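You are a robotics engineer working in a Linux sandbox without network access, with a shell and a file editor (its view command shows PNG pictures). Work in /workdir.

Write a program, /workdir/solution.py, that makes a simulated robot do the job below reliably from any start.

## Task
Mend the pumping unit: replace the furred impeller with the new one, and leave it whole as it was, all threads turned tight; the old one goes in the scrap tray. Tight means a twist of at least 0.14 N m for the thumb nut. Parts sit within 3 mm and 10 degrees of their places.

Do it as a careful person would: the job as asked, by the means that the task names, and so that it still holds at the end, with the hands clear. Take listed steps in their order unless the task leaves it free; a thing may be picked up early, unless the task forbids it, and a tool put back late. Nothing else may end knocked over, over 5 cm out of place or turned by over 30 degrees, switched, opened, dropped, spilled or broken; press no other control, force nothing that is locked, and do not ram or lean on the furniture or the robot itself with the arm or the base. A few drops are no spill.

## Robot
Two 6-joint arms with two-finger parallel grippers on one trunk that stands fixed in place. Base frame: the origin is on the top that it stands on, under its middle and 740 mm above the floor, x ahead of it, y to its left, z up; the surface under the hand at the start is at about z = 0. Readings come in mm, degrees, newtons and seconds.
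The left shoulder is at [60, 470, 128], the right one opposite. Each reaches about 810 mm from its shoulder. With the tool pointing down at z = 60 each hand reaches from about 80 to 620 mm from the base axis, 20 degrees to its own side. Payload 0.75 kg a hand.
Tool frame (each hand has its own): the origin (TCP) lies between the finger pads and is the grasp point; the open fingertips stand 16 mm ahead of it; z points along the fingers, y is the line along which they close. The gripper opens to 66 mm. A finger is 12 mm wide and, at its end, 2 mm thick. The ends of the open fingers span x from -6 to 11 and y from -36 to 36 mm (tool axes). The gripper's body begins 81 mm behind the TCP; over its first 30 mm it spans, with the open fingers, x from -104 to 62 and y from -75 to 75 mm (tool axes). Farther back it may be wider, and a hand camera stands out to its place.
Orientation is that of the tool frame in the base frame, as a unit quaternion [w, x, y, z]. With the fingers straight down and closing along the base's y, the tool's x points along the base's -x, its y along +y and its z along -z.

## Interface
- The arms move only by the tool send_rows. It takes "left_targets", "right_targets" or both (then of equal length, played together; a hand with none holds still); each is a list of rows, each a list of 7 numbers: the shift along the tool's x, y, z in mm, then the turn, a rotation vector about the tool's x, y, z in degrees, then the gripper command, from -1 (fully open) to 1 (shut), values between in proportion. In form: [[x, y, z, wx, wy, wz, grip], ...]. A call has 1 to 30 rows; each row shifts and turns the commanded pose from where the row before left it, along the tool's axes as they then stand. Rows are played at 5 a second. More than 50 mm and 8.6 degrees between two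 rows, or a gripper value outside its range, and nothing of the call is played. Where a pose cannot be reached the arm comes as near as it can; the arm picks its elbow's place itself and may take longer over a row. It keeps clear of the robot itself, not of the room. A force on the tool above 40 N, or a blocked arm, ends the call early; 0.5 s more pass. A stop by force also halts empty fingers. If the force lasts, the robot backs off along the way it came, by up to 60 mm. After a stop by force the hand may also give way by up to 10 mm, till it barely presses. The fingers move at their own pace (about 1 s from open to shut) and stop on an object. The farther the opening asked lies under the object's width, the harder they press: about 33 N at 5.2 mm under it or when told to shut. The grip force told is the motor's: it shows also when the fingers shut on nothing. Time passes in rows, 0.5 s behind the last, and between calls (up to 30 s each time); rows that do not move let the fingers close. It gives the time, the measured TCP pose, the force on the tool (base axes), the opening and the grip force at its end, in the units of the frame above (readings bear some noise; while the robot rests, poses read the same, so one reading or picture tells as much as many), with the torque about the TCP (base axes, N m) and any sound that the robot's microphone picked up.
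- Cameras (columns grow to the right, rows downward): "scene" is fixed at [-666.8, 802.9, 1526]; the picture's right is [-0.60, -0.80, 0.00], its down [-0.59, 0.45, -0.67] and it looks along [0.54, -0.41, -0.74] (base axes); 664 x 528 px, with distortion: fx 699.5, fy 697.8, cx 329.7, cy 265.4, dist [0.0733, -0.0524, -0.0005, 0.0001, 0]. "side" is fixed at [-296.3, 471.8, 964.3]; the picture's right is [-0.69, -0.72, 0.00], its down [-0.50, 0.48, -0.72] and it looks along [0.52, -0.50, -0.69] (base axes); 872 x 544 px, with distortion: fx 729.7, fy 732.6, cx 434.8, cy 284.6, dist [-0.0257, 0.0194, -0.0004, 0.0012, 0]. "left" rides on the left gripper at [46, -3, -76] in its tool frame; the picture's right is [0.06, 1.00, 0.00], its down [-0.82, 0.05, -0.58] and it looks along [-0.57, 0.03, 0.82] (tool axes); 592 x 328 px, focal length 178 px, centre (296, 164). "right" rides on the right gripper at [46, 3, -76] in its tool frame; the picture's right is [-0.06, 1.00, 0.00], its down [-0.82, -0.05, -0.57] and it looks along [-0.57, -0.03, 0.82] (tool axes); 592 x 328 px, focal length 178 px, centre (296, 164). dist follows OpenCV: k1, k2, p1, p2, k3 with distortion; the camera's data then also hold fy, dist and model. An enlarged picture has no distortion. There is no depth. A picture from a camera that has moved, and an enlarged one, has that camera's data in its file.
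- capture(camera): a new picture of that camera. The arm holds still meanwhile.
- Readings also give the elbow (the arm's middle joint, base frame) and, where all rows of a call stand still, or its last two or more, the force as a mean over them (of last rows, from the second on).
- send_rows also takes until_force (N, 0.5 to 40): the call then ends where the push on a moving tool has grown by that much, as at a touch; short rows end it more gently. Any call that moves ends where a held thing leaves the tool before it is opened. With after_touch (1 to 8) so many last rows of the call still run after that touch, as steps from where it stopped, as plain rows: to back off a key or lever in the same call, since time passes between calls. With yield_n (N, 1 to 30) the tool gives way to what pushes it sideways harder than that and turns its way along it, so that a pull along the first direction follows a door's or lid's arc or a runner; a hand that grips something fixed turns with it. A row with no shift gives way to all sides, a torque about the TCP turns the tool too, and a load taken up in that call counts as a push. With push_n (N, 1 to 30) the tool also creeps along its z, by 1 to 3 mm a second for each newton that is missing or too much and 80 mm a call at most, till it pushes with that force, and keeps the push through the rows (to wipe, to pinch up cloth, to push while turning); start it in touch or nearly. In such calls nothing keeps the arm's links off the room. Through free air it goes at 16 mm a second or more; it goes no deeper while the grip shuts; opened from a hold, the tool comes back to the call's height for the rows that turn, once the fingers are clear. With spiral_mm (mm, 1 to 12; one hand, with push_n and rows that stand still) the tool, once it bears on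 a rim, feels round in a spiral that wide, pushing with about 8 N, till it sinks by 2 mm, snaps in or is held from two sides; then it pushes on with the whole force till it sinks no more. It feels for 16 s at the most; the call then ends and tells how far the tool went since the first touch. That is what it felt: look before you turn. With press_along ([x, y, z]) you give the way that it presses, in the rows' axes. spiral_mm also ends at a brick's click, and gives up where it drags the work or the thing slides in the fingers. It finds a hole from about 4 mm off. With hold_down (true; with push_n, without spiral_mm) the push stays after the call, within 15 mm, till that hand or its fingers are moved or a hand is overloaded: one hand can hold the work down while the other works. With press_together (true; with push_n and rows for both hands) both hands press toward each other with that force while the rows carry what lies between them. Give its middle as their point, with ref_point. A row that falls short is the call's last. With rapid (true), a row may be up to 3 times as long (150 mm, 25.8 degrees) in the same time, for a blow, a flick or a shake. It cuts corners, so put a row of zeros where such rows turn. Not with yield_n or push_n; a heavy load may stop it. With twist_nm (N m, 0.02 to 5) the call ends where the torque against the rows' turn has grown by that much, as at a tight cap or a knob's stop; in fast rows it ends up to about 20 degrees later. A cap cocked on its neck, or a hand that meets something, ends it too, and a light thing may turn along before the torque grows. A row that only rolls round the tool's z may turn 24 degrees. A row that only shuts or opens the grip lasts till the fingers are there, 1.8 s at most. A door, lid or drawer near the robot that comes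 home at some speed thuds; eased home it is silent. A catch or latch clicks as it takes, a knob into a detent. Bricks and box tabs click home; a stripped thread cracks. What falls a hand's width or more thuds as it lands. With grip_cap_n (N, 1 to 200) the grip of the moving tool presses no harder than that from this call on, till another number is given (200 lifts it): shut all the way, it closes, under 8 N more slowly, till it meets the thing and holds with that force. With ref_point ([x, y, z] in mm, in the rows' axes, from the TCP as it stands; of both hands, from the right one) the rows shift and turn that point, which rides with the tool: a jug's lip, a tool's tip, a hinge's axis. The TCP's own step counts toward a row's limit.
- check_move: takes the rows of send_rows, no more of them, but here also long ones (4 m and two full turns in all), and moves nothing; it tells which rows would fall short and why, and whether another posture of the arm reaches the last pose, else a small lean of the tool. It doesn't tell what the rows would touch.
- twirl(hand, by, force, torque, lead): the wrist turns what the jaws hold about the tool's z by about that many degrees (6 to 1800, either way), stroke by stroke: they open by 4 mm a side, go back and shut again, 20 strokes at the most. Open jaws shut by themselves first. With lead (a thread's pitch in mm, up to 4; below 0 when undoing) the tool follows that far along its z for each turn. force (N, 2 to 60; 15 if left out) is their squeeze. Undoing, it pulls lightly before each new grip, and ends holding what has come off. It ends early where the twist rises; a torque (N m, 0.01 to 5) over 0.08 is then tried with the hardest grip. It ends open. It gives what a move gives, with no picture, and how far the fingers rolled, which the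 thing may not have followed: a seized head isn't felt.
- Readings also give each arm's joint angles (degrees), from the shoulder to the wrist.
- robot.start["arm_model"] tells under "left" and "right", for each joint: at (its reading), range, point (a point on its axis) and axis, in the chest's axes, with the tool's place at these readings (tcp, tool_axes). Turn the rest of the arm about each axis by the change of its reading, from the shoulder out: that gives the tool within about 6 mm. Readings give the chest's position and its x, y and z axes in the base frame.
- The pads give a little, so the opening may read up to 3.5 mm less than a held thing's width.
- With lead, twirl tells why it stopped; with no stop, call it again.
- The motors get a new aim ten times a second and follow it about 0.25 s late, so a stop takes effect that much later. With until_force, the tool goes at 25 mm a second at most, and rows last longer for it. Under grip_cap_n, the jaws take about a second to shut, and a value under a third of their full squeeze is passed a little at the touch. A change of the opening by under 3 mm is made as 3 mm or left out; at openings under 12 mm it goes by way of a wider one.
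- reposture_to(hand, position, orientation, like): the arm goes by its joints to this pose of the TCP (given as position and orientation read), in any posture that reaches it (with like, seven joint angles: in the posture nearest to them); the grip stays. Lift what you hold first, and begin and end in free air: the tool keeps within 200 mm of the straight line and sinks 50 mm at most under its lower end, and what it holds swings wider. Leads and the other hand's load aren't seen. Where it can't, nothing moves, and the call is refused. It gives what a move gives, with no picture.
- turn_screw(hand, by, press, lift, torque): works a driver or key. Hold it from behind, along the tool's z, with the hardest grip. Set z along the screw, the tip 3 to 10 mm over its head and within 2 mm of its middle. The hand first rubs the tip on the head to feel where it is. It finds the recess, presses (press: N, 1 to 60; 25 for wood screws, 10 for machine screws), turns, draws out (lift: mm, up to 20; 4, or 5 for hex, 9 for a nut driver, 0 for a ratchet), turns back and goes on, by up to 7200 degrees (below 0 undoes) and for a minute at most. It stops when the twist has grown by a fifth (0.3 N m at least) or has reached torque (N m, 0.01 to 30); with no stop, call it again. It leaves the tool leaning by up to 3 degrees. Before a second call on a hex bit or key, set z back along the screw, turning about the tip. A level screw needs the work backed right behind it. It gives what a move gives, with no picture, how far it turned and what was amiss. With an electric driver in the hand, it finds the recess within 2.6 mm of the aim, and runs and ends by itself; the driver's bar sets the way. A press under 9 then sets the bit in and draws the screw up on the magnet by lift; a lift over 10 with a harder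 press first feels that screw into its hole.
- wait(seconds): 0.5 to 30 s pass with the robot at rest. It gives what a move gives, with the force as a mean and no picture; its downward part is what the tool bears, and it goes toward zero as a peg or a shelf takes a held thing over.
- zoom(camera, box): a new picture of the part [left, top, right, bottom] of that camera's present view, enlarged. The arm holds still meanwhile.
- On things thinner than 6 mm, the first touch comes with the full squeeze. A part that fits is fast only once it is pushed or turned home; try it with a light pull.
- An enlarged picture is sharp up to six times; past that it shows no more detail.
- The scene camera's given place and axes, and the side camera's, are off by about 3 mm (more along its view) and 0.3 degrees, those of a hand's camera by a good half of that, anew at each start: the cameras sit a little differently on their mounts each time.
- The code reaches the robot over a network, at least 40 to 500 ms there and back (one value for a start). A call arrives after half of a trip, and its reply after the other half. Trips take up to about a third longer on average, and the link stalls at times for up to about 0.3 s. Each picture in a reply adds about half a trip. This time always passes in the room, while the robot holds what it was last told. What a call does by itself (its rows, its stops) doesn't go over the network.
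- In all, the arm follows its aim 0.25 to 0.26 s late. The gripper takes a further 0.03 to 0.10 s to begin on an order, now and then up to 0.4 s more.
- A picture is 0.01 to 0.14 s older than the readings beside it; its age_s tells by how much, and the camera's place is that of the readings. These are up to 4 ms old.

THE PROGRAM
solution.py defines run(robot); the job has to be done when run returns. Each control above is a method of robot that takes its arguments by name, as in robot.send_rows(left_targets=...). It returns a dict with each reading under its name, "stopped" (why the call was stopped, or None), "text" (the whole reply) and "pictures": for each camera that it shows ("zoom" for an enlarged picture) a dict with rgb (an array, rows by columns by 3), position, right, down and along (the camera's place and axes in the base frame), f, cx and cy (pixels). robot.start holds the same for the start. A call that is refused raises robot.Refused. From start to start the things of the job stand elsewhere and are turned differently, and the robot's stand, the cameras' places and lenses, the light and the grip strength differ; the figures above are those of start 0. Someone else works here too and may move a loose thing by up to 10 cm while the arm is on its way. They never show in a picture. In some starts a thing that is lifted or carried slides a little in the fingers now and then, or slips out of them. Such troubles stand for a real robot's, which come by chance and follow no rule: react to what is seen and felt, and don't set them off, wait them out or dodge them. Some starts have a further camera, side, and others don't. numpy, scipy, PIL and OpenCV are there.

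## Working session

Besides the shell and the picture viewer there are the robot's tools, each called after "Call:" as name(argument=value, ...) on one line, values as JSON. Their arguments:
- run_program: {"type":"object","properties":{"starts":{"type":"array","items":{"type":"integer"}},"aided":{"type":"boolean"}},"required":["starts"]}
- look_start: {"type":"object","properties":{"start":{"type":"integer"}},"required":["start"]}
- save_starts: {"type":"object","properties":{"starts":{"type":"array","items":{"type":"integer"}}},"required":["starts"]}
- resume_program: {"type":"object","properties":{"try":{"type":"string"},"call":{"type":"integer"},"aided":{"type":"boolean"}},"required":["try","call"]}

Start 0 reads:
t: 0.0
left_position: [300.2, 470.5, 326.3]
left_orientation: [-0.003, 0.001, 1.0, 0.001]
left_contact_force: [-0.6, 0.6, 1.2]
left_ft_torque: [-0.03, 0.06, 0.0]
left_opening: 65.9
left_finger_force: 0.1
left_joint angles: [0.0, -19.3, 0.0, 90.8, -0.1, 108.8, -0.2]
left_elbow: [17.0, 470.1, 431.1]
right_position: [237.6, -345.0, 386.8]
right_orientation: [-0.003, 0.0, 1.0, -0.003]
right_contact_force: [1.0, -0.5, 0.0]
right_ft_torque: [0.0, 0.02, 0.04]
right_opening: 65.9
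right_finger_force: 0.1
right_joint angles: [35.2, -18.4, 0.0, 77.3, -0.1, 121.6, 35.1]
right_elbow: [29.0, -492.2, 430.9]
chest position: [-0.0, -0.2, 128.1]
chest axes: [[1.0, 0.0004, 0.0], [-0.0004, 1.0, 0.0], [0.0, 0.0, 1.0]]
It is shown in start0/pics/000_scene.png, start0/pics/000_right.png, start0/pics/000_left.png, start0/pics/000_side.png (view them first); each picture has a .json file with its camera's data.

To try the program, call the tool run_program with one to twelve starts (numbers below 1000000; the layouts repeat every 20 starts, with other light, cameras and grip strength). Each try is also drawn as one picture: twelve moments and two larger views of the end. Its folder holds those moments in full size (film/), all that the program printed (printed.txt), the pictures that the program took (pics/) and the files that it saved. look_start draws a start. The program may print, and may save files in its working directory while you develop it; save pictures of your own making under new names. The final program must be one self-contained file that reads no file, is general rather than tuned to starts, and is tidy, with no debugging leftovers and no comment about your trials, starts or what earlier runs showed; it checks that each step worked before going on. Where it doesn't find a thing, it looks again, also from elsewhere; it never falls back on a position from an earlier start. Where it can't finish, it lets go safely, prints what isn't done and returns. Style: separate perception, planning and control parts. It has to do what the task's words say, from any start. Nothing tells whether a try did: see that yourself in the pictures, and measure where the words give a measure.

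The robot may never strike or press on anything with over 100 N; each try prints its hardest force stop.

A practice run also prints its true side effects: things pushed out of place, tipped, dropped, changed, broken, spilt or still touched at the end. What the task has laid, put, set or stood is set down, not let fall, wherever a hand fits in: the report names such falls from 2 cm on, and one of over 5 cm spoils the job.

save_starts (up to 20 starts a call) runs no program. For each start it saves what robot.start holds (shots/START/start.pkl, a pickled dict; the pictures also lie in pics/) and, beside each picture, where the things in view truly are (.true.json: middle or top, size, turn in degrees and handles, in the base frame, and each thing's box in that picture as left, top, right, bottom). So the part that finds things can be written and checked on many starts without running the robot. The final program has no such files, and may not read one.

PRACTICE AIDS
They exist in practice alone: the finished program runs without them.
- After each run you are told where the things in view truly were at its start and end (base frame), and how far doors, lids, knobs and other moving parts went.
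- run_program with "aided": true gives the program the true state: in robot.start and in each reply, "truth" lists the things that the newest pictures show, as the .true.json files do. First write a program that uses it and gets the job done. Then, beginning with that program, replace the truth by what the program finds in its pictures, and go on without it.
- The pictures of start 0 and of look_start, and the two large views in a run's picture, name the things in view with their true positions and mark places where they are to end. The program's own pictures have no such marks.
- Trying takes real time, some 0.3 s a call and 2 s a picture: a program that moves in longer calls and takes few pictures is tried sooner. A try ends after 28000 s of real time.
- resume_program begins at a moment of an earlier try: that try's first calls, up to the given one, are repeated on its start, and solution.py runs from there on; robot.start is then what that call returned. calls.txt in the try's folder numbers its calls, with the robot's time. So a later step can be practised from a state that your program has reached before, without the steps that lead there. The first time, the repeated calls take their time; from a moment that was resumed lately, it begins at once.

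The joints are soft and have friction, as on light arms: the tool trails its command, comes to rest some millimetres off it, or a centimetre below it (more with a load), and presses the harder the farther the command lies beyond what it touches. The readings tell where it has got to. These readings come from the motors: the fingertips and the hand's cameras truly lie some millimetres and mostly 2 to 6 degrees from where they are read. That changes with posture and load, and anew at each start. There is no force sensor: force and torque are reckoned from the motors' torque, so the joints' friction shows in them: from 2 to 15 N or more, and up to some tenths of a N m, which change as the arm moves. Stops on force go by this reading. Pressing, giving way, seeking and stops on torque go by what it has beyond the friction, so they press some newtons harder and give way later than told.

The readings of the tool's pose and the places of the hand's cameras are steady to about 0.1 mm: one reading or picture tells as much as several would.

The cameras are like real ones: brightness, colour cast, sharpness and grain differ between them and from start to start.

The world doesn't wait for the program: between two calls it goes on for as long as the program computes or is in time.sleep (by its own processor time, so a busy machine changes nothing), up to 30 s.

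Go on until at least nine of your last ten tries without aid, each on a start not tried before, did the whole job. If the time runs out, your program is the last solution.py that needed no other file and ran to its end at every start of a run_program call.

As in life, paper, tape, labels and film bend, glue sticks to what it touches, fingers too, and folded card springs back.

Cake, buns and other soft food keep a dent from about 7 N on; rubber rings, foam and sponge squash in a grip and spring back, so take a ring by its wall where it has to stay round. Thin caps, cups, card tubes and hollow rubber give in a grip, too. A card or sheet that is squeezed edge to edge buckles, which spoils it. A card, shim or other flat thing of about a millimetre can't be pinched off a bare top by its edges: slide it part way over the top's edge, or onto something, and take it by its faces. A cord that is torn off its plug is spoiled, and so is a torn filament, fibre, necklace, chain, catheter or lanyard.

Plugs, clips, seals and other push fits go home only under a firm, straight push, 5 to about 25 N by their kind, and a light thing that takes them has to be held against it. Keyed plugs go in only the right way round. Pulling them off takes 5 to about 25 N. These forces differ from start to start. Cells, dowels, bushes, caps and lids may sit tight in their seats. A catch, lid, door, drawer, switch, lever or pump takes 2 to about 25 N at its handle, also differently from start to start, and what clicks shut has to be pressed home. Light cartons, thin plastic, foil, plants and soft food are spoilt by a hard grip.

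```bash
cd /workdir; ls -laR . | head -50; for f in start0/pics/*.json; do echo $f; cat $f; echo; done; nproc; free -g; python3 -c "import cv2, scipy, numpy; print(cv2.__version__, scipy.__version__, numpy.__version__)"
```

```text
.:
total 16
drwxr-xr-x  4 agent agent 4096 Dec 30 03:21 .
drwxr-xr-x 22 root  root  4096 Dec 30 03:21 ..
drwxr-xr-x  2 agent agent 4096 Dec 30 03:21 pics
drwxr-xr-x  3 agent agent 4096 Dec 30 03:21 start0

./pics:
total 8
drwxr-xr-x 2 agent agent 4096 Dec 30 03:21 .
drwxr-xr-x 4 agent agent 4096 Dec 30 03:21 ..

./start0:
total 12
drwxr-xr-x 3 agent agent 4096 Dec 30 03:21 .
drwxr-xr-x 4 agent agent 4096 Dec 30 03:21 ..
drwxr-xr-x 2 agent agent 4096 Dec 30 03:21 pics

./start0/pics:
total 1656
drwxr-xr-x 2 agent agent   4096 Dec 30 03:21 .
drwxr-xr-x 3 agent agent   4096 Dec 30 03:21 ..
-rw-r--r-- 1 agent agent    195 Jan  1  1970 000_left.json
-rw-r--r-- 1 agent agent 228613 Jan  1  1970 000_left.png
-rw-r--r-- 1 agent agent    195 Jan  1  1970 000_right.json
-rw-r--r-- 1 agent agent 262353 Jan  1  1970 000_right.png
-rw-r--r-- 1 agent agent    277 Jan  1  1970 000_scene.json
-rw-r--r-- 1 agent agent 559081 Jan  1  1970 000_scene.png
-rw-r--r-- 1 agent agent    276 Jan  1  1970 000_side.json
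-rw-r--r-- 1 agent agent 611253 Jan  1  1970 000_side.png
start0/pics/000_left.json
{"position": [254.7, 467.8, 403.0], "right": [-0.0591, 0.9982, 0.0021], "down": [0.8209, 0.0474, 0.5691], "along": [0.5679, 0.0354, -0.8223], "f": 177.9, "cx": 296.0, "cy": 164.0, "age_s": 0.045}
start0/pics/000_right.json
{"position": [191.4, -341.8, 462.5], "right": [0.0578, 0.9983, -0.007], "down": [0.8212, -0.0436, 0.569], "along": [0.5677, -0.0386, -0.8223], "f": 177.9, "cx": 296.0, "cy": 164.0, "age_s": 0.04}
start0/pics/000_scene.json
{"position": [-666.8, 802.9, 1526.0], "right": [-0.6041, -0.7969, 0.0], "down": [-0.5888, 0.4463, -0.6739], "along": [0.5371, -0.4071, -0.7388], "f": 699.5, "cx": 329.7, "cy": 265.4, "fy": 697.8, "dist": [0.0733, -0.0524, -0.0005, 0.0001, 0], "model": "radial", "age_s": 0.111}
start0/pics/000_side.json
{"position": [-296.3, 471.8, 964.3], "right": [-0.6927, -0.7212, 0.0], "down": [-0.4985, 0.4788, -0.7226], "along": [0.5212, -0.5006, -0.6912], "f": 729.7, "cx": 434.8, "cy": 284.6, "fy": 732.6, "dist": [-0.0257, 0.0194, -0.0004, 0.0012, 0], "model": "radial", "age_s": 0.107}
2
               total        used        free      shared  buff/cache   available
Mem:               3           0           3           0           0           3
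Swap:              0           0           0
4.12.0 1.16.1 2.3.5
```

View /workdir/start0/pics/000_scene.png

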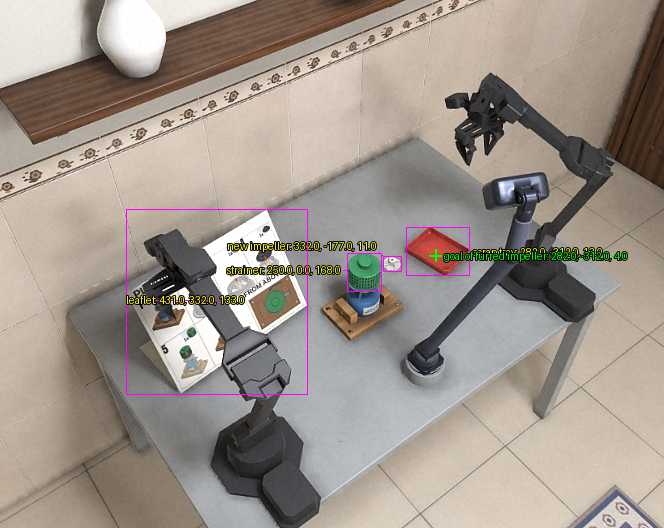

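View /workdir/start0/pics/000_side.png

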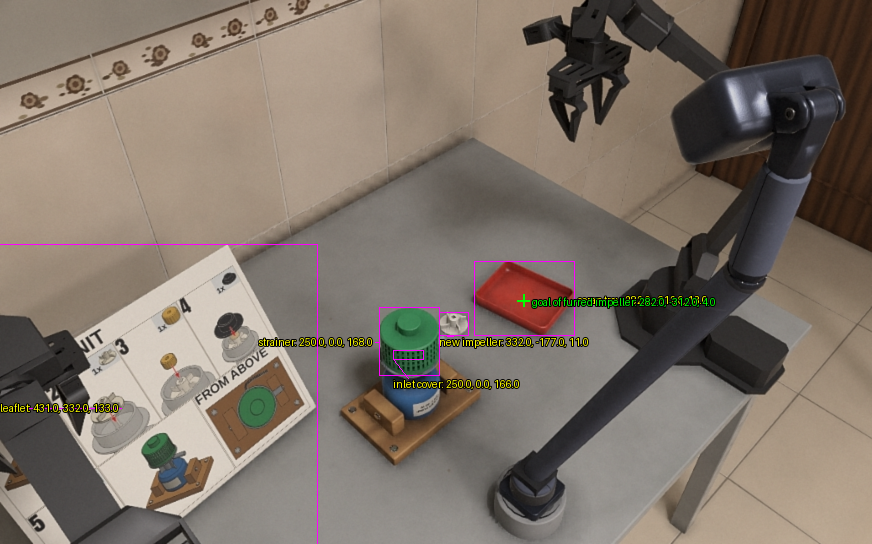

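View /workdir/start0/pics/000_right.png

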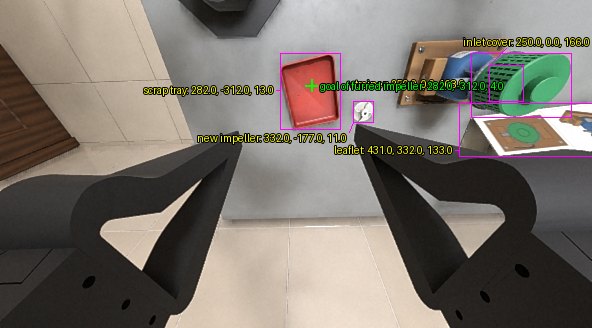

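View /workdir/start0/pics/000_left.png

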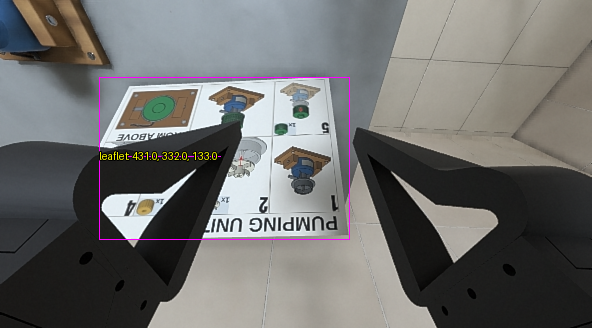

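Call:
save_starts(starts=[0,1,2,3,4,5,6,7,8,9,10,11,12,13,14,15,16,17,18,19])

```text
shots/0: start.pkl, pics/000_scene.true.json, pics/000_right.true.json, pics/000_left.true.json, pics/000_side.true.json
shots/1: start.pkl, pics/000_scene.true.json, pics/000_right.true.json, pics/000_left.true.json, pics/000_side.true.json
shots/2: start.pkl, pics/000_scene.true.json, pics/000_right.true.json, pics/000_left.true.json, pics/000_side.true.json
shots/3: start.pkl, pics/000_scene.true.json, pics/000_right.true.json, pics/000_left.true.json, pics/000_side.true.json
shots/4: start.pkl, pics/000_scene.true.json, pics/000_right.true.json, pics/000_left.true.json, pics/000_side.true.json
shots/5: start.pkl, pics/000_scene.true.json, pics/000_right.true.json, pics/000_left.true.json, pics/000_side.true.json
shots/6: start.pkl, pics/000_scene.true.json, pics/000_right.true.json, pics/000_left.true.json, pics/000_side.true.json
shots/7: start.pkl, pics/000_scene.true.json, pics/000_right.true.json, pics/000_left.true.json, pics/000_side.true.json
shots/8: start.pkl, pics/000_scene.true.json, pics/000_right.true.json, pics/000_left.true.json, pics/000_side.true.json
shots/9: start.pkl, pics/000_scene.true.json, pics/000_right.true.json, pics/000_left.true.json, pics/000_side.true.json
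shots/10: start.pkl, pics/000_scene.true.json, pics/000_right.true.json, pics/000_left.true.json, pics/000_side.true.json
shots/11: start.pkl, pics/000_scene.true.json, pics/000_right.true.json, pics/000_left.true.json, pics/000_side.true.json
shots/12: start.pkl, pics/000_scene.true.json, pics/000_right.true.json, pics/000_left.true.json, pics/000_side.true.json
shots/13: start.pkl, pics/000_scene.true.json, pics/000_right.true.json, pics/000_left.true.json, pics/000_side.true.json
shots/14: start.pkl, pics/000_scene.true.json, pics/000_right.true.json, pics/000_left.true.json, pics/000_side.true.json
shots/15: start.pkl, pics/000_scene.true.json, pics/000_right.true.json, pics/000_left.true.json, pics/000_side.true.json
shots/16: start.pkl, pics/000_scene.true.json, pics/000_right.true.json, pics/000_left.true.json, pics/000_side.true.json
shots/17: start.pkl, pics/000_scene.true.json, pics/000_right.true.json, pics/000_left.true.json, pics/000_side.true.json
shots/18: start.pkl, pics/000_scene.true.json, pics/000_right.true.json, pics/000_left.true.json, pics/000_side.true.json
shots/19: start.pkl, pics/000_scene.true.json, pics/000_right.true.json, pics/000_left.true.json, pics/000_side.true.json
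```

```bash
cd /workdir; ls; ls shots/0 shots/0/pics; cat shots/0/pics/*true.json; python3 -c "
import pickle
d=pickle.load(open('shots/0/start.pkl','rb'))
for k,v in d.items():
    if k=='pictures':
        for c,p in v.items(): print(c,{a:(b if a!='rgb' else b.shape) for a,b in p.items()})
    else: print(k,repr(v))
"
```

```text
pics
shots
start0
shots/0:
pics
start.pkl

shots/0/pics:
000_left.json
000_left.png
000_left.true.json
000_right.json
000_right.png
000_right.true.json
000_scene.json
000_scene.png
000_scene.true.json
000_side.json
000_side.png
000_side.true.json
{"time_s": 0.0, "things": [{"name": "new impeller", "centre": [332.0, -177.0, 11.0], "size": [52.0, 52.0, 21.0], "yaw": -7.0, "tilt": 0, "foot_top_z": [0.0, 21.0]}, {"name": "inlet cover", "centre": [250.0, 0.0, 166.0], "size": [72.0, 70.0, 24.0], "yaw": -90.0, "tilt": 0, "foot_top_z": [154.0, 178.0]}, {"name": "strainer", "centre": [250.0, 0.0, 168.0], "size": [86.0, 86.0, 68.0], "yaw": -90.0, "tilt": 0, "foot_top_z": [134.0, 202.0]}, {"name": "scrap", "top": [282.0, -312.0, 4.0], "size": [114.0, 144.0], "yaw": -79.0}, {"name": "leaflet", "centre": [431.0, 332.0, 133.0], "size": [420.0, 193.0, 265.0], "yaw": -85.0, "tilt": 0, "foot_top_z": [0.0, 265.0], "box": [99, 77, 349, 239]}, {"name": "scrap tray", "centre": [282.0, -312.0, 13.0], "size": [120.0, 150.0, 25.0], "yaw": -79.0, "tilt": 0, "foot_top_z": [0.0, 25.0]}]}{"time_s": 0.0, "things": [{"name": "new impeller", "centre": [332.0, -177.0, 11.0], "size": [52.0, 52.0, 21.0], "yaw": -7.0, "tilt": 0, "foot_top_z": [0.0, 21.0], "box": [353, 101, 373, 122]}, {"name": "inlet cover", "centre": [250.0, 0.0, 166.0], "size": [72.0, 70.0, 24.0], "yaw": -90.0, "tilt": 0, "foot_top_z": [154.0, 178.0], "box": [489, 65, 523, 101]}, {"name": "strainer", "centre":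 [250.0, 0.0, 168.0], "size": [86.0, 86.0, 68.0], "yaw": -90.0, "tilt": 0, "foot_top_z": [134.0, 202.0], "box": [471, 53, 571, 117]}, {"name": "scrap", "top": [282.0, -312.0, 4.0], "size": [114.0, 144.0], "yaw": -79.0}, {"name": "leaflet", "centre": [431.0, 332.0, 133.0], "size": [420.0, 193.0, 265.0], "yaw": -85.0, "tilt": 0, "foot_top_z": [0.0, 265.0], "box": [459, 103, 592, 156]}, {"name": "scrap tray", "centre": [282.0, -312.0, 13.0], "size": [120.0, 150.0, 25.0], "yaw": -79.0, "tilt": 0, "foot_top_z": [0.0, 25.0], "box": [280, 53, 340, 129]}]}{"time_s": 0.0, "things": [{"name": "new impeller", "centre": [332.0, -177.0, 11.0], "size": [52.0, 52.0, 21.0], "yaw": -7.0, "tilt": 0, "foot_top_z": [0.0, 21.0], "box": [383, 256, 401, 271]}, {"name": "inlet cover", "centre": [250.0, 0.0, 166.0], "size": [72.0, 70.0, 24.0], "yaw": -90.0, "tilt": 0, "foot_top_z": [154.0, 178.0]}, {"name": "strainer", "centre": [250.0, 0.0, 168.0], "size": [86.0, 86.0, 68.0], "yaw": -90.0, "tilt": 0, "foot_top_z": [134.0, 202.0], "box": [347, 253, 381, 291]}, {"name": "scrap", "top": [282.0, -312.0, 4.0], "size": [114.0, 144.0], "yaw": -79.0}, {"name": "leaflet", "centre": [431.0, 332.0, 133.0], "size": [420.0, 193.0, 265.0], "yaw": -85.0, "tilt": 0, "foot_top_z": [0.0, 265.0], "box": [126, 209, 307, 394]}, {"name": "scrap tray", "centre": [282.0, -312.0, 13.0], "size": [120.0, 150.0, 25.0], "yaw": -79.0, "tilt": 0, "foot_top_z": [0.0, 25.0], "box": [406, 227, 469, 275]}]}{"time_s": 0.0, "things": [{"name": "new impeller", "centre": [332.0, -177.0, 11.0], "size": [52.0, 52.0, 21.0], "yaw": -7.0, "tilt": 0, "foot_top_z": [0.0, 21.0], "box": [439, 312, 468, 335]}, {"name": "inlet cover", "centre": [250.0, 0.0, 166.0], "size": [72.0, 70.0, 24.0], "yaw": -90.0, "tilt": 0, "foot_top_z": [154.0, 178.0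], "box": [393, 350, 423, 359]}, {"name": "strainer", "centre": [250.0, 0.0, 168.0], "size": [86.0, 86.0, 68.0], "yaw": -90.0, "tilt": 0, "foot_top_z": [134.0, 202.0], "box": [379, 307, 439, 375]}, {"name": "scrap", "top": [282.0, -312.0, 4.0], "size": [114.0, 144.0], "yaw": -79.0}, {"name": "leaflet", "centre": [431.0, 332.0, 133.0], "size": [420.0, 193.0, 265.0], "yaw": -85.0, "tilt": 0, "foot_top_z": [0.0, 265.0], "box": [-20, 244, 317, 571]}, {"name": "scrap tray", "centre": [282.0, -312.0, 13.0], "size": [120.0, 150.0, 25.0], "yaw": -79.0, "tilt": 0, "foot_top_z": [0.0, 25.0], "box": [474, 261, 574, 335]}]}stopped None
text 't: 0.0\nleft_position: [300.2, 470.5, 326.3]\nleft_orientation: [-0.003, 0.001, 1.0, 0.001]\nleft_contact_force: [-0.6, 0.6, 1.2]\nleft_ft_torque: [-0.03, 0.06, 0.0]\nleft_opening: 65.9\nleft_finger_force: 0.1\nleft_joint angles: [0.0, -19.3, 0.0, 90.8, -0.1, 108.8, -0.2]\nleft_elbow: [17.0, 470.1, 431.1]\nright_position: [237.6, -345.0, 386.8]\nright_orientation: [-0.003, 0.0, 1.0, -0.003]\nright_contact_force: [1.0, -0.5, 0.0]\nright_ft_torque: [0.0, 0.02, 0.04]\nright_opening: 65.9\nright_finger_force: 0.1\nright_joint angles: [35.2, -18.4, 0.0, 77.3, -0.1, 121.6, 35.1]\nright_elbow: [29.0, -492.2, 430.9]\nchest position: [-0.0, -0.2, 128.1]\nchest axes: [[1.0, 0.0004, 0.0], [-0.0004, 1.0, 0.0], [0.0, 0.0, 1.0]]'
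t 0.0
left_position [300.2, 470.5, 326.3]
left_orientation [-0.003, 0.001, 1.0, 0.001]
left_contact_force [-0.6, 0.6, 1.2]
left_ft_torque [-0.03, 0.06, 0.0]
left_opening 65.9
left_finger_force 0.1
left_joint angles [0.0, -19.3, 0.0, 90.8, -0.1, 108.8, -0.2]
left_elbow [17.0, 470.1, 431.1]
right_position [237.6, -345.0, 386.8]
right_orientation [-0.003, 0.0, 1.0, -0.003]
right_contact_force [1.0, -0.5, 0.0]
right_ft_torque [0.0, 0.02, 0.04]
right_opening 65.9
right_finger_force 0.1
right_joint angles [35.2, -18.4, 0.0, 77.3, -0.1, 121.6, 35.1]
right_elbow [29.0, -492.2, 430.9]
chest position [-0.0, -0.2, 128.1]
chest axes [[1.0, 0.0004, 0.0], [-0.0004, 1.0, 0.0], [0.0, 0.0, 1.0]]
scene {'position': array([-666.8,  802.9, 1526. ]), 'right': array([-0.6041, -0.7969,  0.    ]), 'down': array([-0.5888,  0.4463, -0.6739]), 'along': array([ 0.5371, -0.4071, -0.7388]), 'f': 699.5, 'cx': 329.7, 'cy': 265.4, 'fy': 697.8, 'dist': array([ 0.0733, -0.0524, -0.0005,  0.0001,  0.    ]), 'model': 'radial', 'age_s': 0.111, 'rgb': (528, 664, 3)}
right {'position': array([ 191.4, -341.8,  462.5]), 'right': array([ 0.0578,  0.9983, -0.007 ]), 'down': array([ 0.8212, -0.0436,  0.569 ]), 'along': array([ 0.5677, -0.0386, -0.8223]), 'f': 177.9, 'cx': 296.0, 'cy': 164.0, 'age_s': 0.04, 'rgb': (328, 592, 3)}
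left {'position': array([254.7, 467.8, 403. ]), 'right': array([-0.0591,  0.9982,  0.0021]), 'down': array([0.8209, 0.0474, 0.5691]), 'along': array([ 0.5679,  0.0354, -0.8223]), 'f': 177.9, 'cx': 296.0, 'cy': 164.0, 'age_s': 0.045, 'rgb': (328, 592, 3)}
side {'position': array([-296.3,  471.8,  964.3]), 'right': array([-0.6927, -0.7212,  0.    ]), 'down': array([-0.4985,  0.4788, -0.7226]), 'along': array([ 0.5212, -0.5006, -0.6912]), 'f': 729.7, 'cx': 434.8, 'cy': 284.6, 'fy': 732.6, 'dist': array([-0.0257,  0.0194, -0.0004,  0.0012,  0.    ]), 'model': 'radial', 'age_s': 0.107, 'rgb': (544, 872, 3)}
arm_model {'left': {'at': [-0.01, -19.33, 0.01, 90.84, -0.11, 108.82, -0.21], 'range': [[-175.0, 175.0], [-104.0, 70.0], [0.0, 0.0], [2.0, 178.0], [-175.0, 175.0], [-105.0, 126.0], [-175.0, 175.0]], 'point': [[60.0, 470.0, -48.0], [60.0, 470.0, 0.0], [60.0, 470.0, 0.0], [16.9, 470.0, 302.8], [206.6, 470.0, 366.2], [301.4, 470.1, 398.0], [300.8, 470.2, 293.2]], 'axis': [[0.0, 0.0, -1.0], [-0.0002, 1.0, 0.0], [0.0, 0.0, 0.0], [-0.0002, 1.0, 0.0], [-0.9484, -0.0002, -0.3171], [-0.0008, 1.0, 0.0019], [0.0059, -0.0018, 1.0]], 'slides': [False, False, False, False, False, False, False], 'tcp': [300.3, 470.4, 198.2], 'tool_axes': [[-1.0, 0.002, 0.0051], [0.002, 1.0, 0.0018], [-0.0051, 0.0018, -1.0]]}, 'right': {'at': [35.25, -18.41, 0.0, 77.3, -0.08, 121.61, 35.15], 'range': [[-175.0, 175.0], [-104.0, 70.0], [0.0, 0.0], [2.0, 178.0], [-175.0, 175.0], [-105.0, 126.0], [-175.0, 175.0]], 'point': [[60.0, -470.0, -48.0], [60.0, -470.0, 0.0], [60.0, -470.0, 0.0], [28.8, -492.1, 303.5], [168.6, -393.2, 406.8], [238.6, -343.8, 458.5], [237.9, -344.5, 353.7]], 'axis': [[0.0, 0.0, 1.0], [-0.5771, 0.8167, 0.0], [0.0, 0.0, 0.0], [-0.5771, 0.8167, 0.0], [0.6992, 0.4941, 0.5167], [-0.5765, 0.8171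, -0.0011], [-0.0065, -0.006, -1.0]], 'slides': [False, False, False, False, False, False, False], 'tcp': [237.3, -345.0, 258.7], 'tool_axes': [[-1.0, -0.0003, 0.0057], [-0.0003, 1.0, -0.006], [-0.0057, -0.006, -1.0]]}}
```

```bash
cd /workdir; python3 -c "
import json,glob,pickle
for s in range(20):
    th={}
    for f in glob.glob(f'shots/{s}/pics/*true.json'):
        for t in json.load(open(f))['things']:
            th[t['name']]=t
    d=pickle.load(open(f'shots/{s}/start.pkl','rb'))
    print(s,[k for k in ['scene','side'] if k in d], d['left_position'],d['right_position'], d['chest position'], d['scene']['position'], d['arm_model']['left']['point'][1])
    for n,t in sorted(th.items()):
        print('    ',n,t.get('centre',t.get('top')),t['size'],t['yaw'],t.get('foot_top_z'))
"
python3 -c "
from PIL import Image
ims=[Image.open(f'shots/{s}/pics/000_scene.png').convert('RGB') for s in range(20)]
print([i.size for i in ims])
for k in range(2):
  W=Image.new('RGB',(4*500,3*400))
  for i,im in enumerate(ims[k*12:k*12+12]):
    W.paste(im.resize((500,400)),((i%4)*500,(i//4)*400))
  W.save(f'pics/all_scene{k}.png')
"
```

```text
[(664, 528), (664, 528), (664, 528), (664, 528), (664, 528), (664, 528), (664, 528), (664, 528), (664, 528), (664, 528), (664, 528), (664, 528), (664, 528), (664, 528), (664, 528), (664, 528), (664, 528), (664, 528), (664, 528), (664, 528)]Traceback (most recent call last):
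  File "<string>", line 9, in <module>
    print(s,[k for k in ['scene','side'] if k in d], d['left_position'],d['right_position'], d['chest position'], d['scene']['position'], d['arm_model']['left']['point'][1])
                                                                                                                  ~^^^^^^^^^
KeyError: 'scene'
```

View /workdir/pics/all_scene0.png

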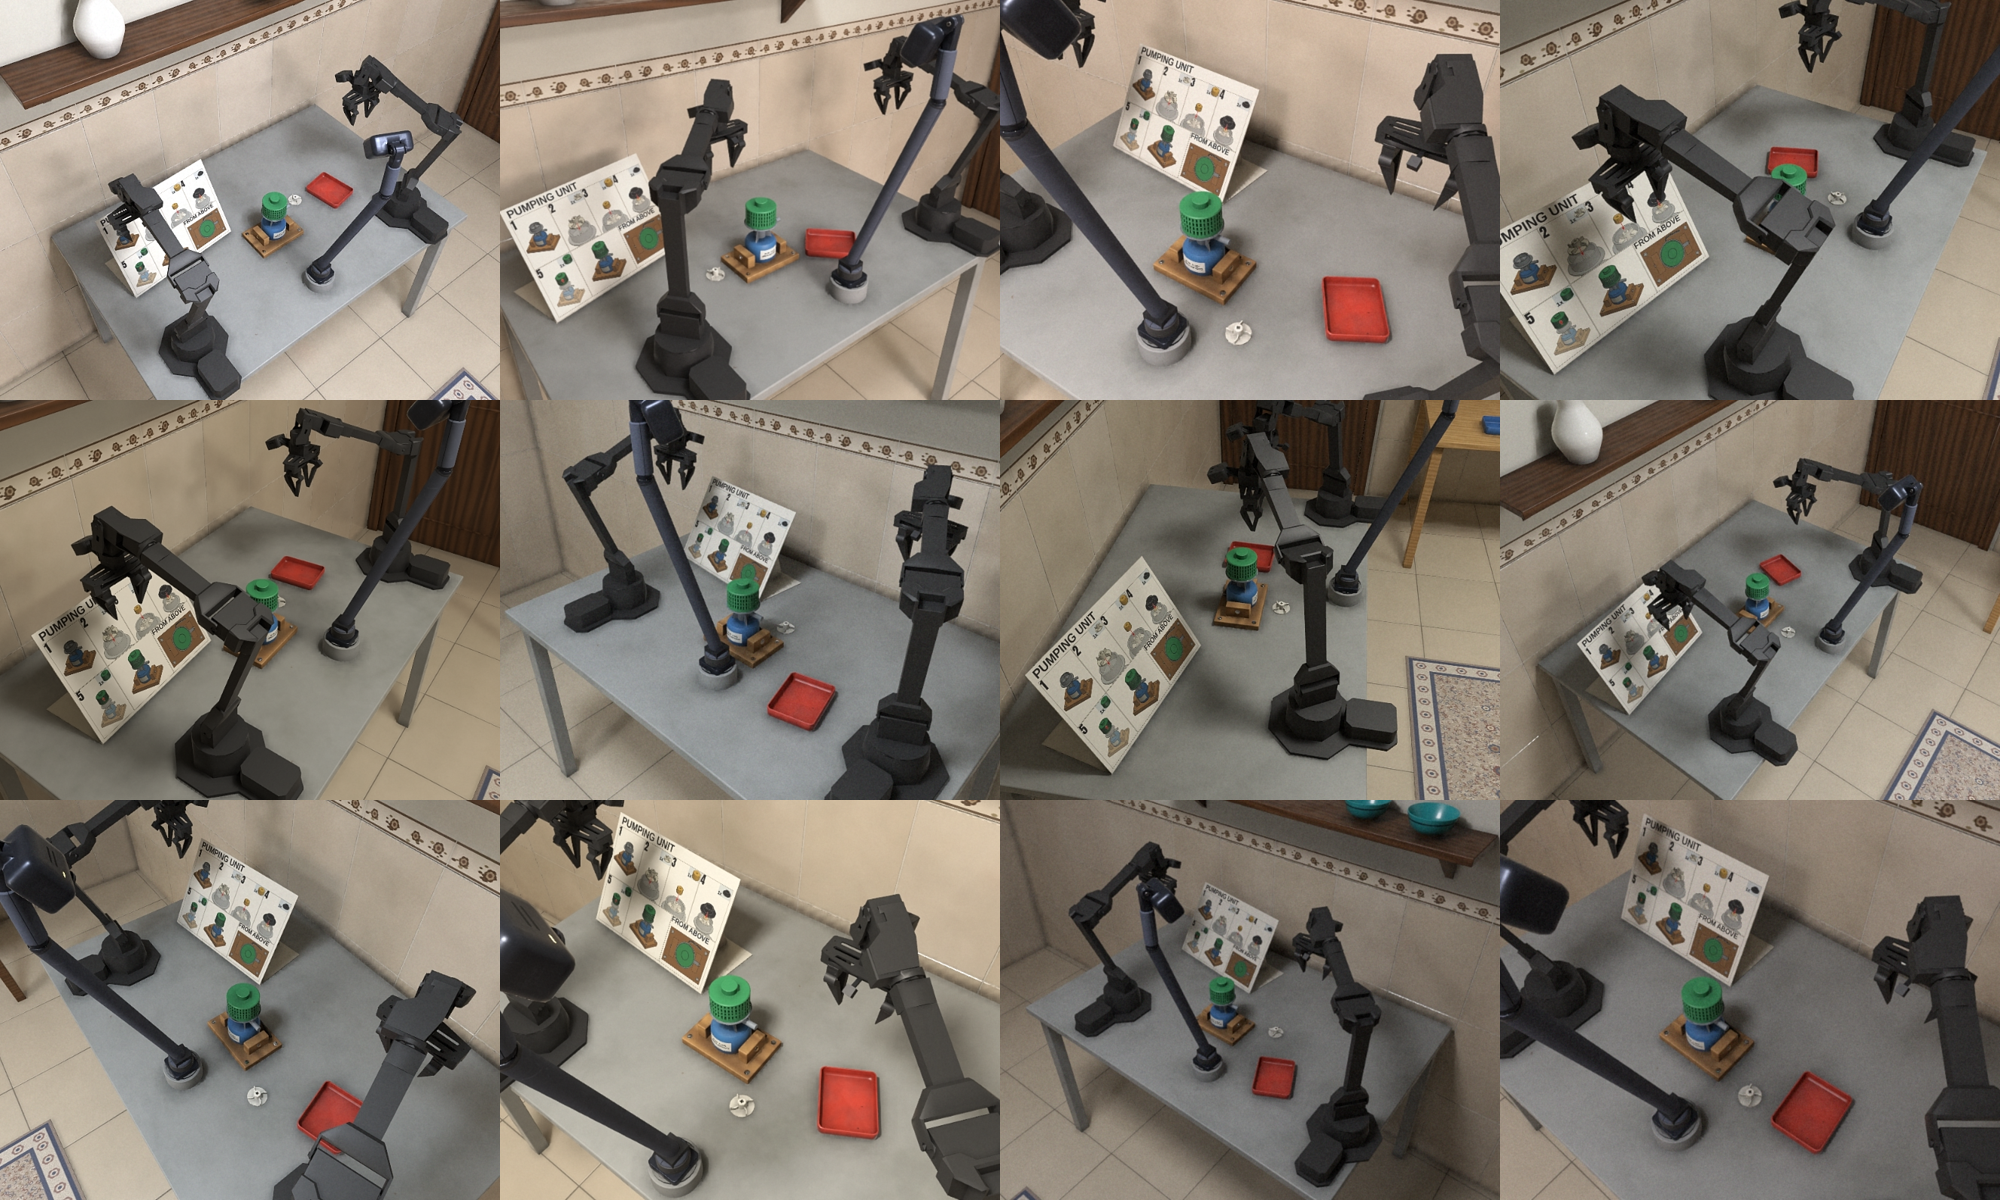

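```bash
cd /workdir; python3 -c "
import json,glob,pickle
for s in range(20):
    th={}
    for f in glob.glob(f'shots/{s}/pics/*true.json'):
        for t in json.load(open(f))['things']:
            th[t['name']]=t
    d=pickle.load(open(f'shots/{s}/start.pkl','rb'))
    P=d['pictures']
    print(s,'side' in P, d['left_position'],d['right_position'], d['chest position'], P['scene']['position'], d['arm_model']['left']['point'][1])
    print('    ', '; '.join(f\"{n} {t.get('centre')} {t['yaw']}\" for n,t in sorted(th.items()) if n!='scrap'))
    print('       ',[ (n,t['size']) for n,t in th.items() if n in ('strainer','new impeller','inlet cover')])
"

```

```text
0 True [300.2, 470.5, 326.3] [237.6, -345.0, 386.8] [-0.0, -0.2, 128.1] [-666.8  802.9 1526. ] [60.0, 470.0, 0.0]
     inlet cover [250.0, 0.0, 166.0] -90.0; leaflet [431.0, 332.0, 133.0] -85.0; new impeller [332.0, -177.0, 11.0] -7.0; scrap tray [282.0, -312.0, 13.0] -79.0; strainer [250.0, 0.0, 168.0] -90.0
        [('new impeller', [52.0, 52.0, 21.0]), ('inlet cover', [72.0, 70.0, 24.0]), ('strainer', [86.0, 86.0, 68.0])]
1 True [280.9, 216.0, 329.6] [300.7, -469.7, 326.1] [-0.1, -0.1, 128.1] [-719.4  885.7  915.8] [60.0, 470.0, 0.0]
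     inlet cover [250.0, 100.0, 166.0] -90.0; leaflet [495.0, 480.0, 133.0] -75.0; new impeller [271.0, 243.0, 11.0] -50.0; strainer [250.0, 100.0, 168.0] -90.0
        [('new impeller', [52.0, 52.0, 21.0]), ('inlet cover', [72.0, 70.0, 24.0]), ('strainer', [86.0, 86.0, 68.0])]
2 True [300.5, 470.2, 356.7] [241.5, -341.8, 359.8] [0.0, -0.0, 128.1] [-437.  -463.6  869.6] [60.0, 470.0, 0.0]
     inlet cover [200.0, 50.0, 166.0] -90.0; leaflet [516.0, 339.0, 133.0] -97.0; new impeller [94.0, -108.0, 11.0] -62.0; scrap tray [264.0, -276.0, 13.0] -60.0; strainer [200.0, 50.0, 168.0] -90.0
        [('new impeller', [52.0, 52.0, 21.0]), ('inlet cover', [72.0, 70.0, 24.0]), ('strainer', [86.0, 86.0, 68.0])]
3 True [300.4, 470.5, 325.6] [292.0, -200.6, 329.8] [0.0, -0.1, 128.2] [-197.9  896.2  884.9] [60.0, 470.0, 0.0]
     inlet cover [200.0, 100.0, 166.0] -90.0; leaflet [446.0, 476.0, 133.0] -101.0; new impeller [136.0, -87.0, 11.0] 81.0; scrap tray [318.0, -160.0, 13.0] -65.0; strainer [200.0, 100.0, 168.0] -90.0
        [('new impeller', [52.0, 52.0, 21.0]), ('inlet cover', [72.0, 70.0, 24.0]), ('strainer', [86.0, 86.0, 68.0])]
4 True [300.4, 470.6, 325.8] [278.0, -219.9, 329.5] [0.1, -0.1, 128.0] [-408.4 1032.2 1015.7] [60.0, 470.0, 0.0]
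     inlet cover [200.0, 100.0, 166.0] -90.0; leaflet [404.0, 398.0, 133.0] -88.0; new impeller [258.0, -75.0, 11.0] -55.0; scrap tray [281.0, -236.0, 13.0] -83.0; strainer [200.0, 100.0, 168.0] -90.0
        [('new impeller', [52.0, 52.0, 21.0]), ('inlet cover', [72.0, 70.0, 24.0]), ('strainer', [86.0, 86.0, 68.0])]
5 True [300.0, 470.0, 326.0] [328.7, -338.4, 329.8] [0.0, 0.1, 128.0] [-713.  -760.   897.5] [60.0, 470.0, 0.0]
     inlet cover [150.0, 50.0, 166.0] -90.0; leaflet [453.0, 352.0, 133.0] -97.0; new impeller [286.0, 6.0, 11.0] 38.0; scrap tray [69.0, -218.0, 13.0] -76.0; strainer [150.0, 50.0, 168.0] -90.0
        [('new impeller', [52.0, 52.0, 21.0]), ('inlet cover', [72.0, 70.0, 24.0]), ('strainer', [86.0, 86.0, 68.0])]
6 True [262.3, 124.2, 329.1] [265.2, -118.0, 328.3] [-0.1, 0.1, 127.9] [  85.8 1244.8 1069.1] [60.0, 470.0, 0.0]
     inlet cover [300.0, 100.0, 166.0] -90.0; new impeller [183.0, 89.0, 11.0] 50.0; scrap tray [313.0, -129.0, 13.0] -92.0; strainer [300.0, 100.0, 168.0] -90.0
        [('new impeller', [52.0, 52.0, 21.0]), ('inlet cover', [72.0, 70.0, 24.0]), ('strainer', [86.0, 86.0, 68.0])]
7 True [300.2, 470.5, 327.3] [292.9, -200.5, 328.9] [-0.2, 0.0, 128.1] [-524.2 1219.5 1468.1] [60.0, 470.0, 0.0]
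     inlet cover [300.0, 50.0, 166.0] -90.0; leaflet [487.0, 462.0, 133.0] -84.0; new impeller [155.0, 48.0, 11.0] 123.0; scrap tray [375.0, -221.0, 13.0] -110.0; strainer [300.0, 50.0, 168.0] -90.0
        [('new impeller', [52.0, 52.0, 21.0]), ('inlet cover', [72.0, 70.0, 24.0]), ('strainer', [86.0, 86.0, 68.0])]
8 True [300.3, 470.0, 327.5] [289.4, -394.4, 330.8] [-0.1, -0.1, 127.9] [-172.4 -540.   997.3] [60.0, 470.0, 0.0]
     inlet cover [200.0, 0.0, 166.0] -90.0; leaflet [416.0, 348.0, 133.0] -82.0; new impeller [118.0, -172.0, 11.0] -97.0; scrap tray [233.0, -327.0, 13.0] -73.0; strainer [200.0, 0.0, 168.0] -90.0
        [('new impeller', [52.0, 52.0, 21.0]), ('inlet cover', [72.0, 70.0, 24.0]), ('strainer', [86.0, 86.0, 68.0])]
9 True [300.7, 470.3, 326.7] [305.1, -180.7, 329.0] [-0.1, -0.1, 127.9] [-256.9 -356.5  978.4] [60.0, 470.0, 0.0]
     inlet cover [300.0, 100.0, 166.0] -90.0; leaflet [489.0, 454.0, 133.0] -95.0; new impeller [187.0, -16.0, 11.0] -19.0; scrap tray [322.0, -190.0, 13.0] -61.0; strainer [300.0, 100.0, 168.0] -90.0
        [('new impeller', [52.0, 52.0, 21.0]), ('inlet cover', [72.0, 70.0, 24.0]), ('strainer', [86.0, 86.0, 68.0])]
10 True [300.4, 470.5, 325.9] [285.0, -211.1, 329.5] [0.0, 0.0, 127.9] [-856.9 -830.8 1278.3] [60.0, 470.0, 0.0]
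     inlet cover [200.0, 100.0, 166.0] -90.0; leaflet [524.0, 327.0, 133.0] -99.0; new impeller [283.0, -71.0, 11.0] -70.0; scrap tray [99.0, -193.0, 13.0] -63.0; strainer [200.0, 100.0, 168.0] -90.0
        [('new impeller', [52.0, 52.0, 21.0]), ('inlet cover', [72.0, 70.0, 24.0]), ('strainer', [86.0, 86.0, 68.0])]
11 True [300.0, 469.6, 326.6] [314.3, -275.9, 329.7] [-0.0, 0.0, 128.0] [-244.4 -376.6  954.9] [60.0, 470.0, 0.0]
     inlet cover [200.0, 100.0, 166.0] -90.0; leaflet [461.0, 378.0, 133.0] -90.0; new impeller [153.0, -71.0, 11.0] -135.0; scrap tray [205.0, -198.0, 13.0] -87.0; strainer [200.0, 100.0, 168.0] -90.0
        [('new impeller', [52.0, 52.0, 21.0]), ('inlet cover', [72.0, 70.0, 24.0]), ('strainer', [86.0, 86.0, 68.0])]
12 True [300.5, 470.0, 326.5] [328.1, -464.2, 353.4] [0.1, 0.1, 128.0] [-51.  770.6 808.3] [60.0, 470.0, 0.0]
     inlet cover [150.0, 0.0, 166.0] -90.0; leaflet [424.0, 301.0, 133.0] -89.0; new impeller [140.0, -221.0, 11.0] -125.0; scrap tray [289.0, -251.0, 13.0] -94.0; strainer [150.0, 0.0, 168.0] -90.0
        [('new impeller', [52.0, 52.0, 21.0]), ('inlet cover', [72.0, 70.0, 24.0]), ('strainer', [86.0, 86.0, 68.0])]
13 True [300.4, 470.6, 325.9] [322.7, -360.1, 329.8] [-0.0, -0.1, 128.0] [-608.5 -626.4  906.6] [60.0, 470.0, 0.0]
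     inlet cover [250.0, -50.0, 166.0] -90.0; new impeller [345.0, -74.0, 11.0] 129.0; scrap tray [164.0, -258.0, 13.0] -121.0; strainer [250.0, -50.0, 168.0] -90.0
        [('new impeller', [52.0, 52.0, 21.0]), ('inlet cover', [72.0, 70.0, 24.0]), ('strainer', [86.0, 86.0, 68.0])]
14 True [300.1, 470.9, 326.3] [273.6, -316.5, 371.9] [0.1, 0.1, 127.9] [-307.7 -468.6 1001.6] [60.0, 470.0, 0.0]
     inlet cover [250.0, 0.0, 166.0] -90.0; new impeller [81.0, -151.0, 11.0] -93.0; scrap tray [328.0, -334.0, 13.0] -100.0; strainer [250.0, 0.0, 168.0] -90.0
        [('new impeller', [52.0, 52.0, 21.0]), ('inlet cover', [72.0, 70.0, 24.0]), ('strainer', [86.0, 86.0, 68.0])]
15 True [278.8, 82.8, 327.7] [285.3, -210.2, 329.6] [-0.0, 0.1, 128.0] [-693.   679.7 1539.1] [60.0, 470.0, 0.0]
     inlet cover [300.0, 100.0, 166.0] -90.0; leaflet [506.0, 315.0, 133.0] -81.0; new impeller [143.0, -32.0, 11.0] -115.0; scrap tray [225.0, -186.0, 13.0] -121.0; strainer [300.0, 100.0, 168.0] -90.0
        [('new impeller', [52.0, 52.0, 21.0]), ('inlet cover', [72.0, 70.0, 24.0]), ('strainer', [86.0, 86.0, 68.0])]
16 True [300.5, 469.9, 326.4] [289.3, -303.2, 329.8] [0.0, -0.0, 127.9] [-506.5 -424.6 1237.5] [60.0, 470.0, 0.0]
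     inlet cover [150.0, 50.0, 166.0] -90.0; leaflet [456.0, 231.0, 133.0] -101.0; new impeller [216.0, -93.0, 11.0] -138.0; scrap tray [79.0, -266.0, 13.0] -78.0; strainer [150.0, 50.0, 168.0] -90.0
        [('new impeller', [52.0, 52.0, 21.0]), ('inlet cover', [72.0, 70.0, 24.0]), ('strainer', [86.0, 86.0, 68.0])]
17 True [299.9, 469.7, 326.1] [315.6, -275.1, 329.5] [0.0, -0.1, 127.8] [-34.5 740.2 957.9] [60.0, 470.0, 0.0]
     inlet cover [300.0, 50.0, 166.0] -90.0; leaflet [493.0, 420.0, 133.0] -105.0; new impeller [236.0, -114.0, 11.0] -34.0; scrap tray [392.0, -151.0, 13.0] -111.0; strainer [300.0, 50.0, 168.0] -90.0
        [('new impeller', [52.0, 52.0, 21.0]), ('inlet cover', [72.0, 70.0, 24.0]), ('strainer', [86.0, 86.0, 68.0])]
18 True [300.7, 469.8, 327.3] [283.0, -308.7, 330.2] [0.2, 0.1, 128.1] [-177.1 -539.4  916.1] [60.0, 470.0, 0.0]
     inlet cover [250.0, 0.0, 166.0] -90.0; leaflet [439.0, 155.0, 133.0] -89.0; new impeller [212.0, -176.0, 11.0] -13.0; scrap tray [304.0, -290.0, 13.0] -96.0; strainer [250.0, 0.0, 168.0] -90.0
        [('new impeller', [52.0, 52.0, 21.0]), ('inlet cover', [72.0, 70.0, 24.0]), ('strainer', [86.0, 86.0, 68.0])]
19 True [276.5, 89.3, 328.3] [308.6, -174.2, 328.8] [0.0, -0.0, 127.8] [-288.2  529.2  913.5] [60.0, 470.0, 0.0]
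     inlet cover [200.0, 100.0, 166.0] -90.0; new impeller [267.0, -39.0, 11.0] 128.0; scrap tray [301.0, -166.0, 13.0] -88.0; strainer [200.0, 100.0, 168.0] -90.0
        [('new impeller', [52.0, 52.0, 21.0]), ('inlet cover', [72.0, 70.0, 24.0]), ('strainer', [86.0, 86.0, 68.0])]
```

```bash
cd /workdir; cat > solution.py <<'E'
import numpy as np
from PIL import Image
def run(robot):
    print([k for k in robot.start], dir(robot))
    print(robot.start.get('truth'))
    t=[x for x in __import__('json').loads(__import__('json').dumps(robot.start['truth'],default=str))] if 'truth' in robot.start else None
    # leaflet in start 9 scene
    boxes=[[115,10,345,260],[120,40,230,150],[190,60,300,170],[240,80,350,190],[115,100,225,210],[215,140,335,260],[240,220,390,390],[290,375,350,435]]
    for i,b in enumerate(boxes):
        r=robot.zoom(camera='scene',box=b)
        p=r['pictures']['zoom']
        print({k:(v if k!='rgb' else v.shape) for k,v in p.items()})
        Image.fromarray(p['rgb']).save(f'z{i}.png')
    print(r['text'])
E
```

```text
(no output)
```

Call:
run_program(starts=[9], aided=true)

```text
start 9: the program ran to its end; ended at 5 s after 8 calls; force stops 0; side effects: none; picture: runs/002_start9/film.png
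truly, at the start (base frame, mm): new impeller middle [187.0, -16.0, 11.0], turned -19.0 degrees; inlet cover middle [300.0, 100.0, 166.0], turned -90.0 degrees; strainer middle [300.0, 100.0, 168.0], turned -90.0 degrees; scrap top [322.0, -190.0, 4.0], turned -61.0 degrees; leaflet middle [489.0, 454.0, 133.0], turned -95.0 degrees; scrap tray middle [322.0, -190.0, 13.0], turned -61.0 degrees
truly, at the end (base frame, mm): new impeller middle [187.0, -16.0, 11.0], turned -19.0 degrees; inlet cover middle [300.0, 100.0, 166.0], turned -90.0 degrees; strainer middle [300.0, 100.0, 168.0], turned -90.0 degrees; scrap top [322.0, -190.0, 4.0], turned -61.0 degrees; leaflet middle [489.0, 454.0, 133.0], turned -95.0 degrees; scrap tray middle [322.0, -190.0, 13.0], turned -61.0 degrees
0, 'foot_top_z': [134.0, 202.0]}, {'name': 'scrap', 'top': [322.0, -190.0, 4.0], 'size': [114.0, 144.0], 'yaw': -61.0}, {'name': 'leaflet', 'centre': [489.0, 454.0, 133.0], 'size': [420.0, 193.0, 265.0], 'yaw': -95.0, 'tilt': 0, 'foot_top_z': [0.0, 265.0]}, {'name': 'scrap tray', 'centre': [322.0, -190.0, 13.0], 'size': [120.0, 150.0, 25.0], 'yaw': -61.0, 'tilt': 0, 'foot_top_z': [0.0, 25.0]}]
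{'position': array([-256.9, -356.5,  978.4]), 'right': array([ 0.5965, -0.8026,  0.    ]), 'down': array([-0.6063, -0.4507, -0.6552]), 'along': array([ 0.5258,  0.3908, -0.7555]), 'f': 1474.8, 'cx': 540.7, 'cy': 534.7, 'age_s': 0.11, 'rgb': (524, 664, 3)}
{'position': array([-256.9, -356.5,  978.4]), 'right': array([ 0.5965, -0.8026,  0.    ]), 'down': array([-0.6063, -0.4507, -0.6552]), 'along': array([ 0.5258,  0.3908, -0.7555]), 'f': 3350.5, 'cx': 1066.9, 'cy': 1072.9, 'age_s': 0.108, 'rgb': (524, 664, 3)}
{'position': array([-256.9, -356.5,  978.4]), 'right': array([ 0.5965, -0.8026,  0.    ]), 'down': array([-0.6063, -0.4507, -0.6552]), 'along': array([ 0.5258,  0.3908, -0.7555]), 'f': 3348.0, 'cx': 735.5, 'cy': 979.0, 'age_s': 0.122, 'rgb': (524, 664, 3)}
{'position': array([-256.9, -356.5,  978.4]), 'right': array([ 0.5965, -0.8026,  0.    ]), 'down': array([-0.6063, -0.4507, -0.6552]), 'along': array([ 0.5258,  0.3908, -0.7555]), 'f': 3345.5, 'cx': 497.5, 'cy': 884.0, 'age_s': 0.126, 'rgb': (524, 664, 3)}
{'position': array([-256.9, -356.5,  978.4]), 'right': array([ 0.5965, -0.8026,  0.    ]), 'down': array([-0.6063, -0.4507, -0.6552]), 'along': array([ 0.5258,  0.3908, -0.7555]), 'f': 3338.1, 'cx': 1089.3, 'cy': 786.6, 'age_s': 0.084, 'rgb': (524, 664, 3)}
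{'position': array([-256.9, -356.5,  978.4]), 'right': array([ 0.5965, -0.8026,  0.    ]), 'down': array([-0.6063, -0.4507, -0.6552]), 'along': array([ 0.5258,  0.3908, -0.7555]), 'f': 3052.8, 'cx': 570.0, 'cy': 547.1, 'age_s': 0.078, 'rgb': (524, 664, 3)}
{'position': array([-256.9, -356.5,  978.4]), 'right': array([ 0.5965, -0.8026,  0.    ]), 'down': array([-0.6063, -0.4507, -0.6552]), 'along': array([ 0.5258,  0.3908, -0.7555]), 'f': 2152.0, 'cx': 377.1, 'cy': 140.0, 'age_s': 0.103, 'rgb': (524, 664, 3)}
{'position': array([-256.9, -356.5,  978.4]), 'right': array([ 0.5965, -0.8026,  0.    ]), 'down': array([-0.6063, -0.4507, -0.6552]), 'along': array([ 0.5258,  0.3908, -0.7555]), 'f': 6138.7, 'cx': 416.9, 'cy': -962.9, 'age_s': 0.1, 'rgb': (524, 664, 3)}
8.78 times; it has an f, cx and cy of its own
```

```bash
cd /workdir; ls runs/002_start9 runs/002_start9/*/; cat runs/002_start9/calls.txt; head -c 900 runs/002_start9/printed.txt; python3 -c "
from PIL import Image
W=Image.new('RGB',(664*3,524*2))
for k,i in enumerate([1,2,3,4,6,7]):
    W.paste(Image.open(f'runs/002_start9/z{i}.png'),((k%3)*664,(k//3)*524))
W.save('pics/leaf.png')"
```

```text
runs/002_start9:
calls.txt
film
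film.png
pics
printed.txt
solution.py
z0.png
z1.png
z2.png
z3.png
z4.png
z5.png
z6.png
z7.png

runs/002_start9/film/:
00_0s.png
01_0s.png
02_0s.png
03_5s.png
04_5s.png
05_5s.png
06_5s.png
07_5s.png
08_5s.png
09_5s.png
10_5s.png
11_5s.png

runs/002_start9/pics/:
000_left.json
000_left.png
000_right.json
000_right.png
000_scene.json
000_scene.png
000_side.json
000_side.png
001_zoom.json
001_zoom.png
002_zoom.json
002_zoom.png
003_zoom.json
003_zoom.png
004_zoom.json
004_zoom.png
005_zoom.json
005_zoom.png
006_zoom.json
006_zoom.png
007_zoom.json
007_zoom.png
008_zoom.json
008_zoom.png
1 0.2 s zoom
2 0.9 s zoom
3 1.6 s zoom
4 2.3 s zoom
5 3.0 s zoom
6 3.6 s zoom
7 4.3 s zoom
8 5.1 s zoom
['stopped', 'text', 't', 'left_position', 'left_orientation', 'left_contact_force', 'left_ft_torque', 'left_opening', 'left_finger_force', 'left_joint angles', 'left_elbow', 'right_position', 'right_orientation', 'right_contact_force', 'right_ft_torque', 'right_opening', 'right_finger_force', 'right_joint angles', 'right_elbow', 'chest position', 'chest axes', 'truth', 'pictures', 'arm_model'] ['Refused', '__class__', '__delattr__', '__dict__', '__dir__', '__doc__', '__eq__', '__firstlineno__', '__format__', '__ge__', '__getattr__', '__getattribute__', '__getstate__', '__gt__', '__hash__', '__init__', '__init_subclass__', '__le__', '__lt__', '__module__', '__ne__', '__new__', '__reduce__', '__reduce_ex__', '__repr__', '__setattr__', '__sizeof__', '__static_attributes__', '__str__', '__subclasshook__', '__weakref__', '_answer', '_n', 'start']
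[{'name': 'new impeller', 'centre': [187.0, -1
```

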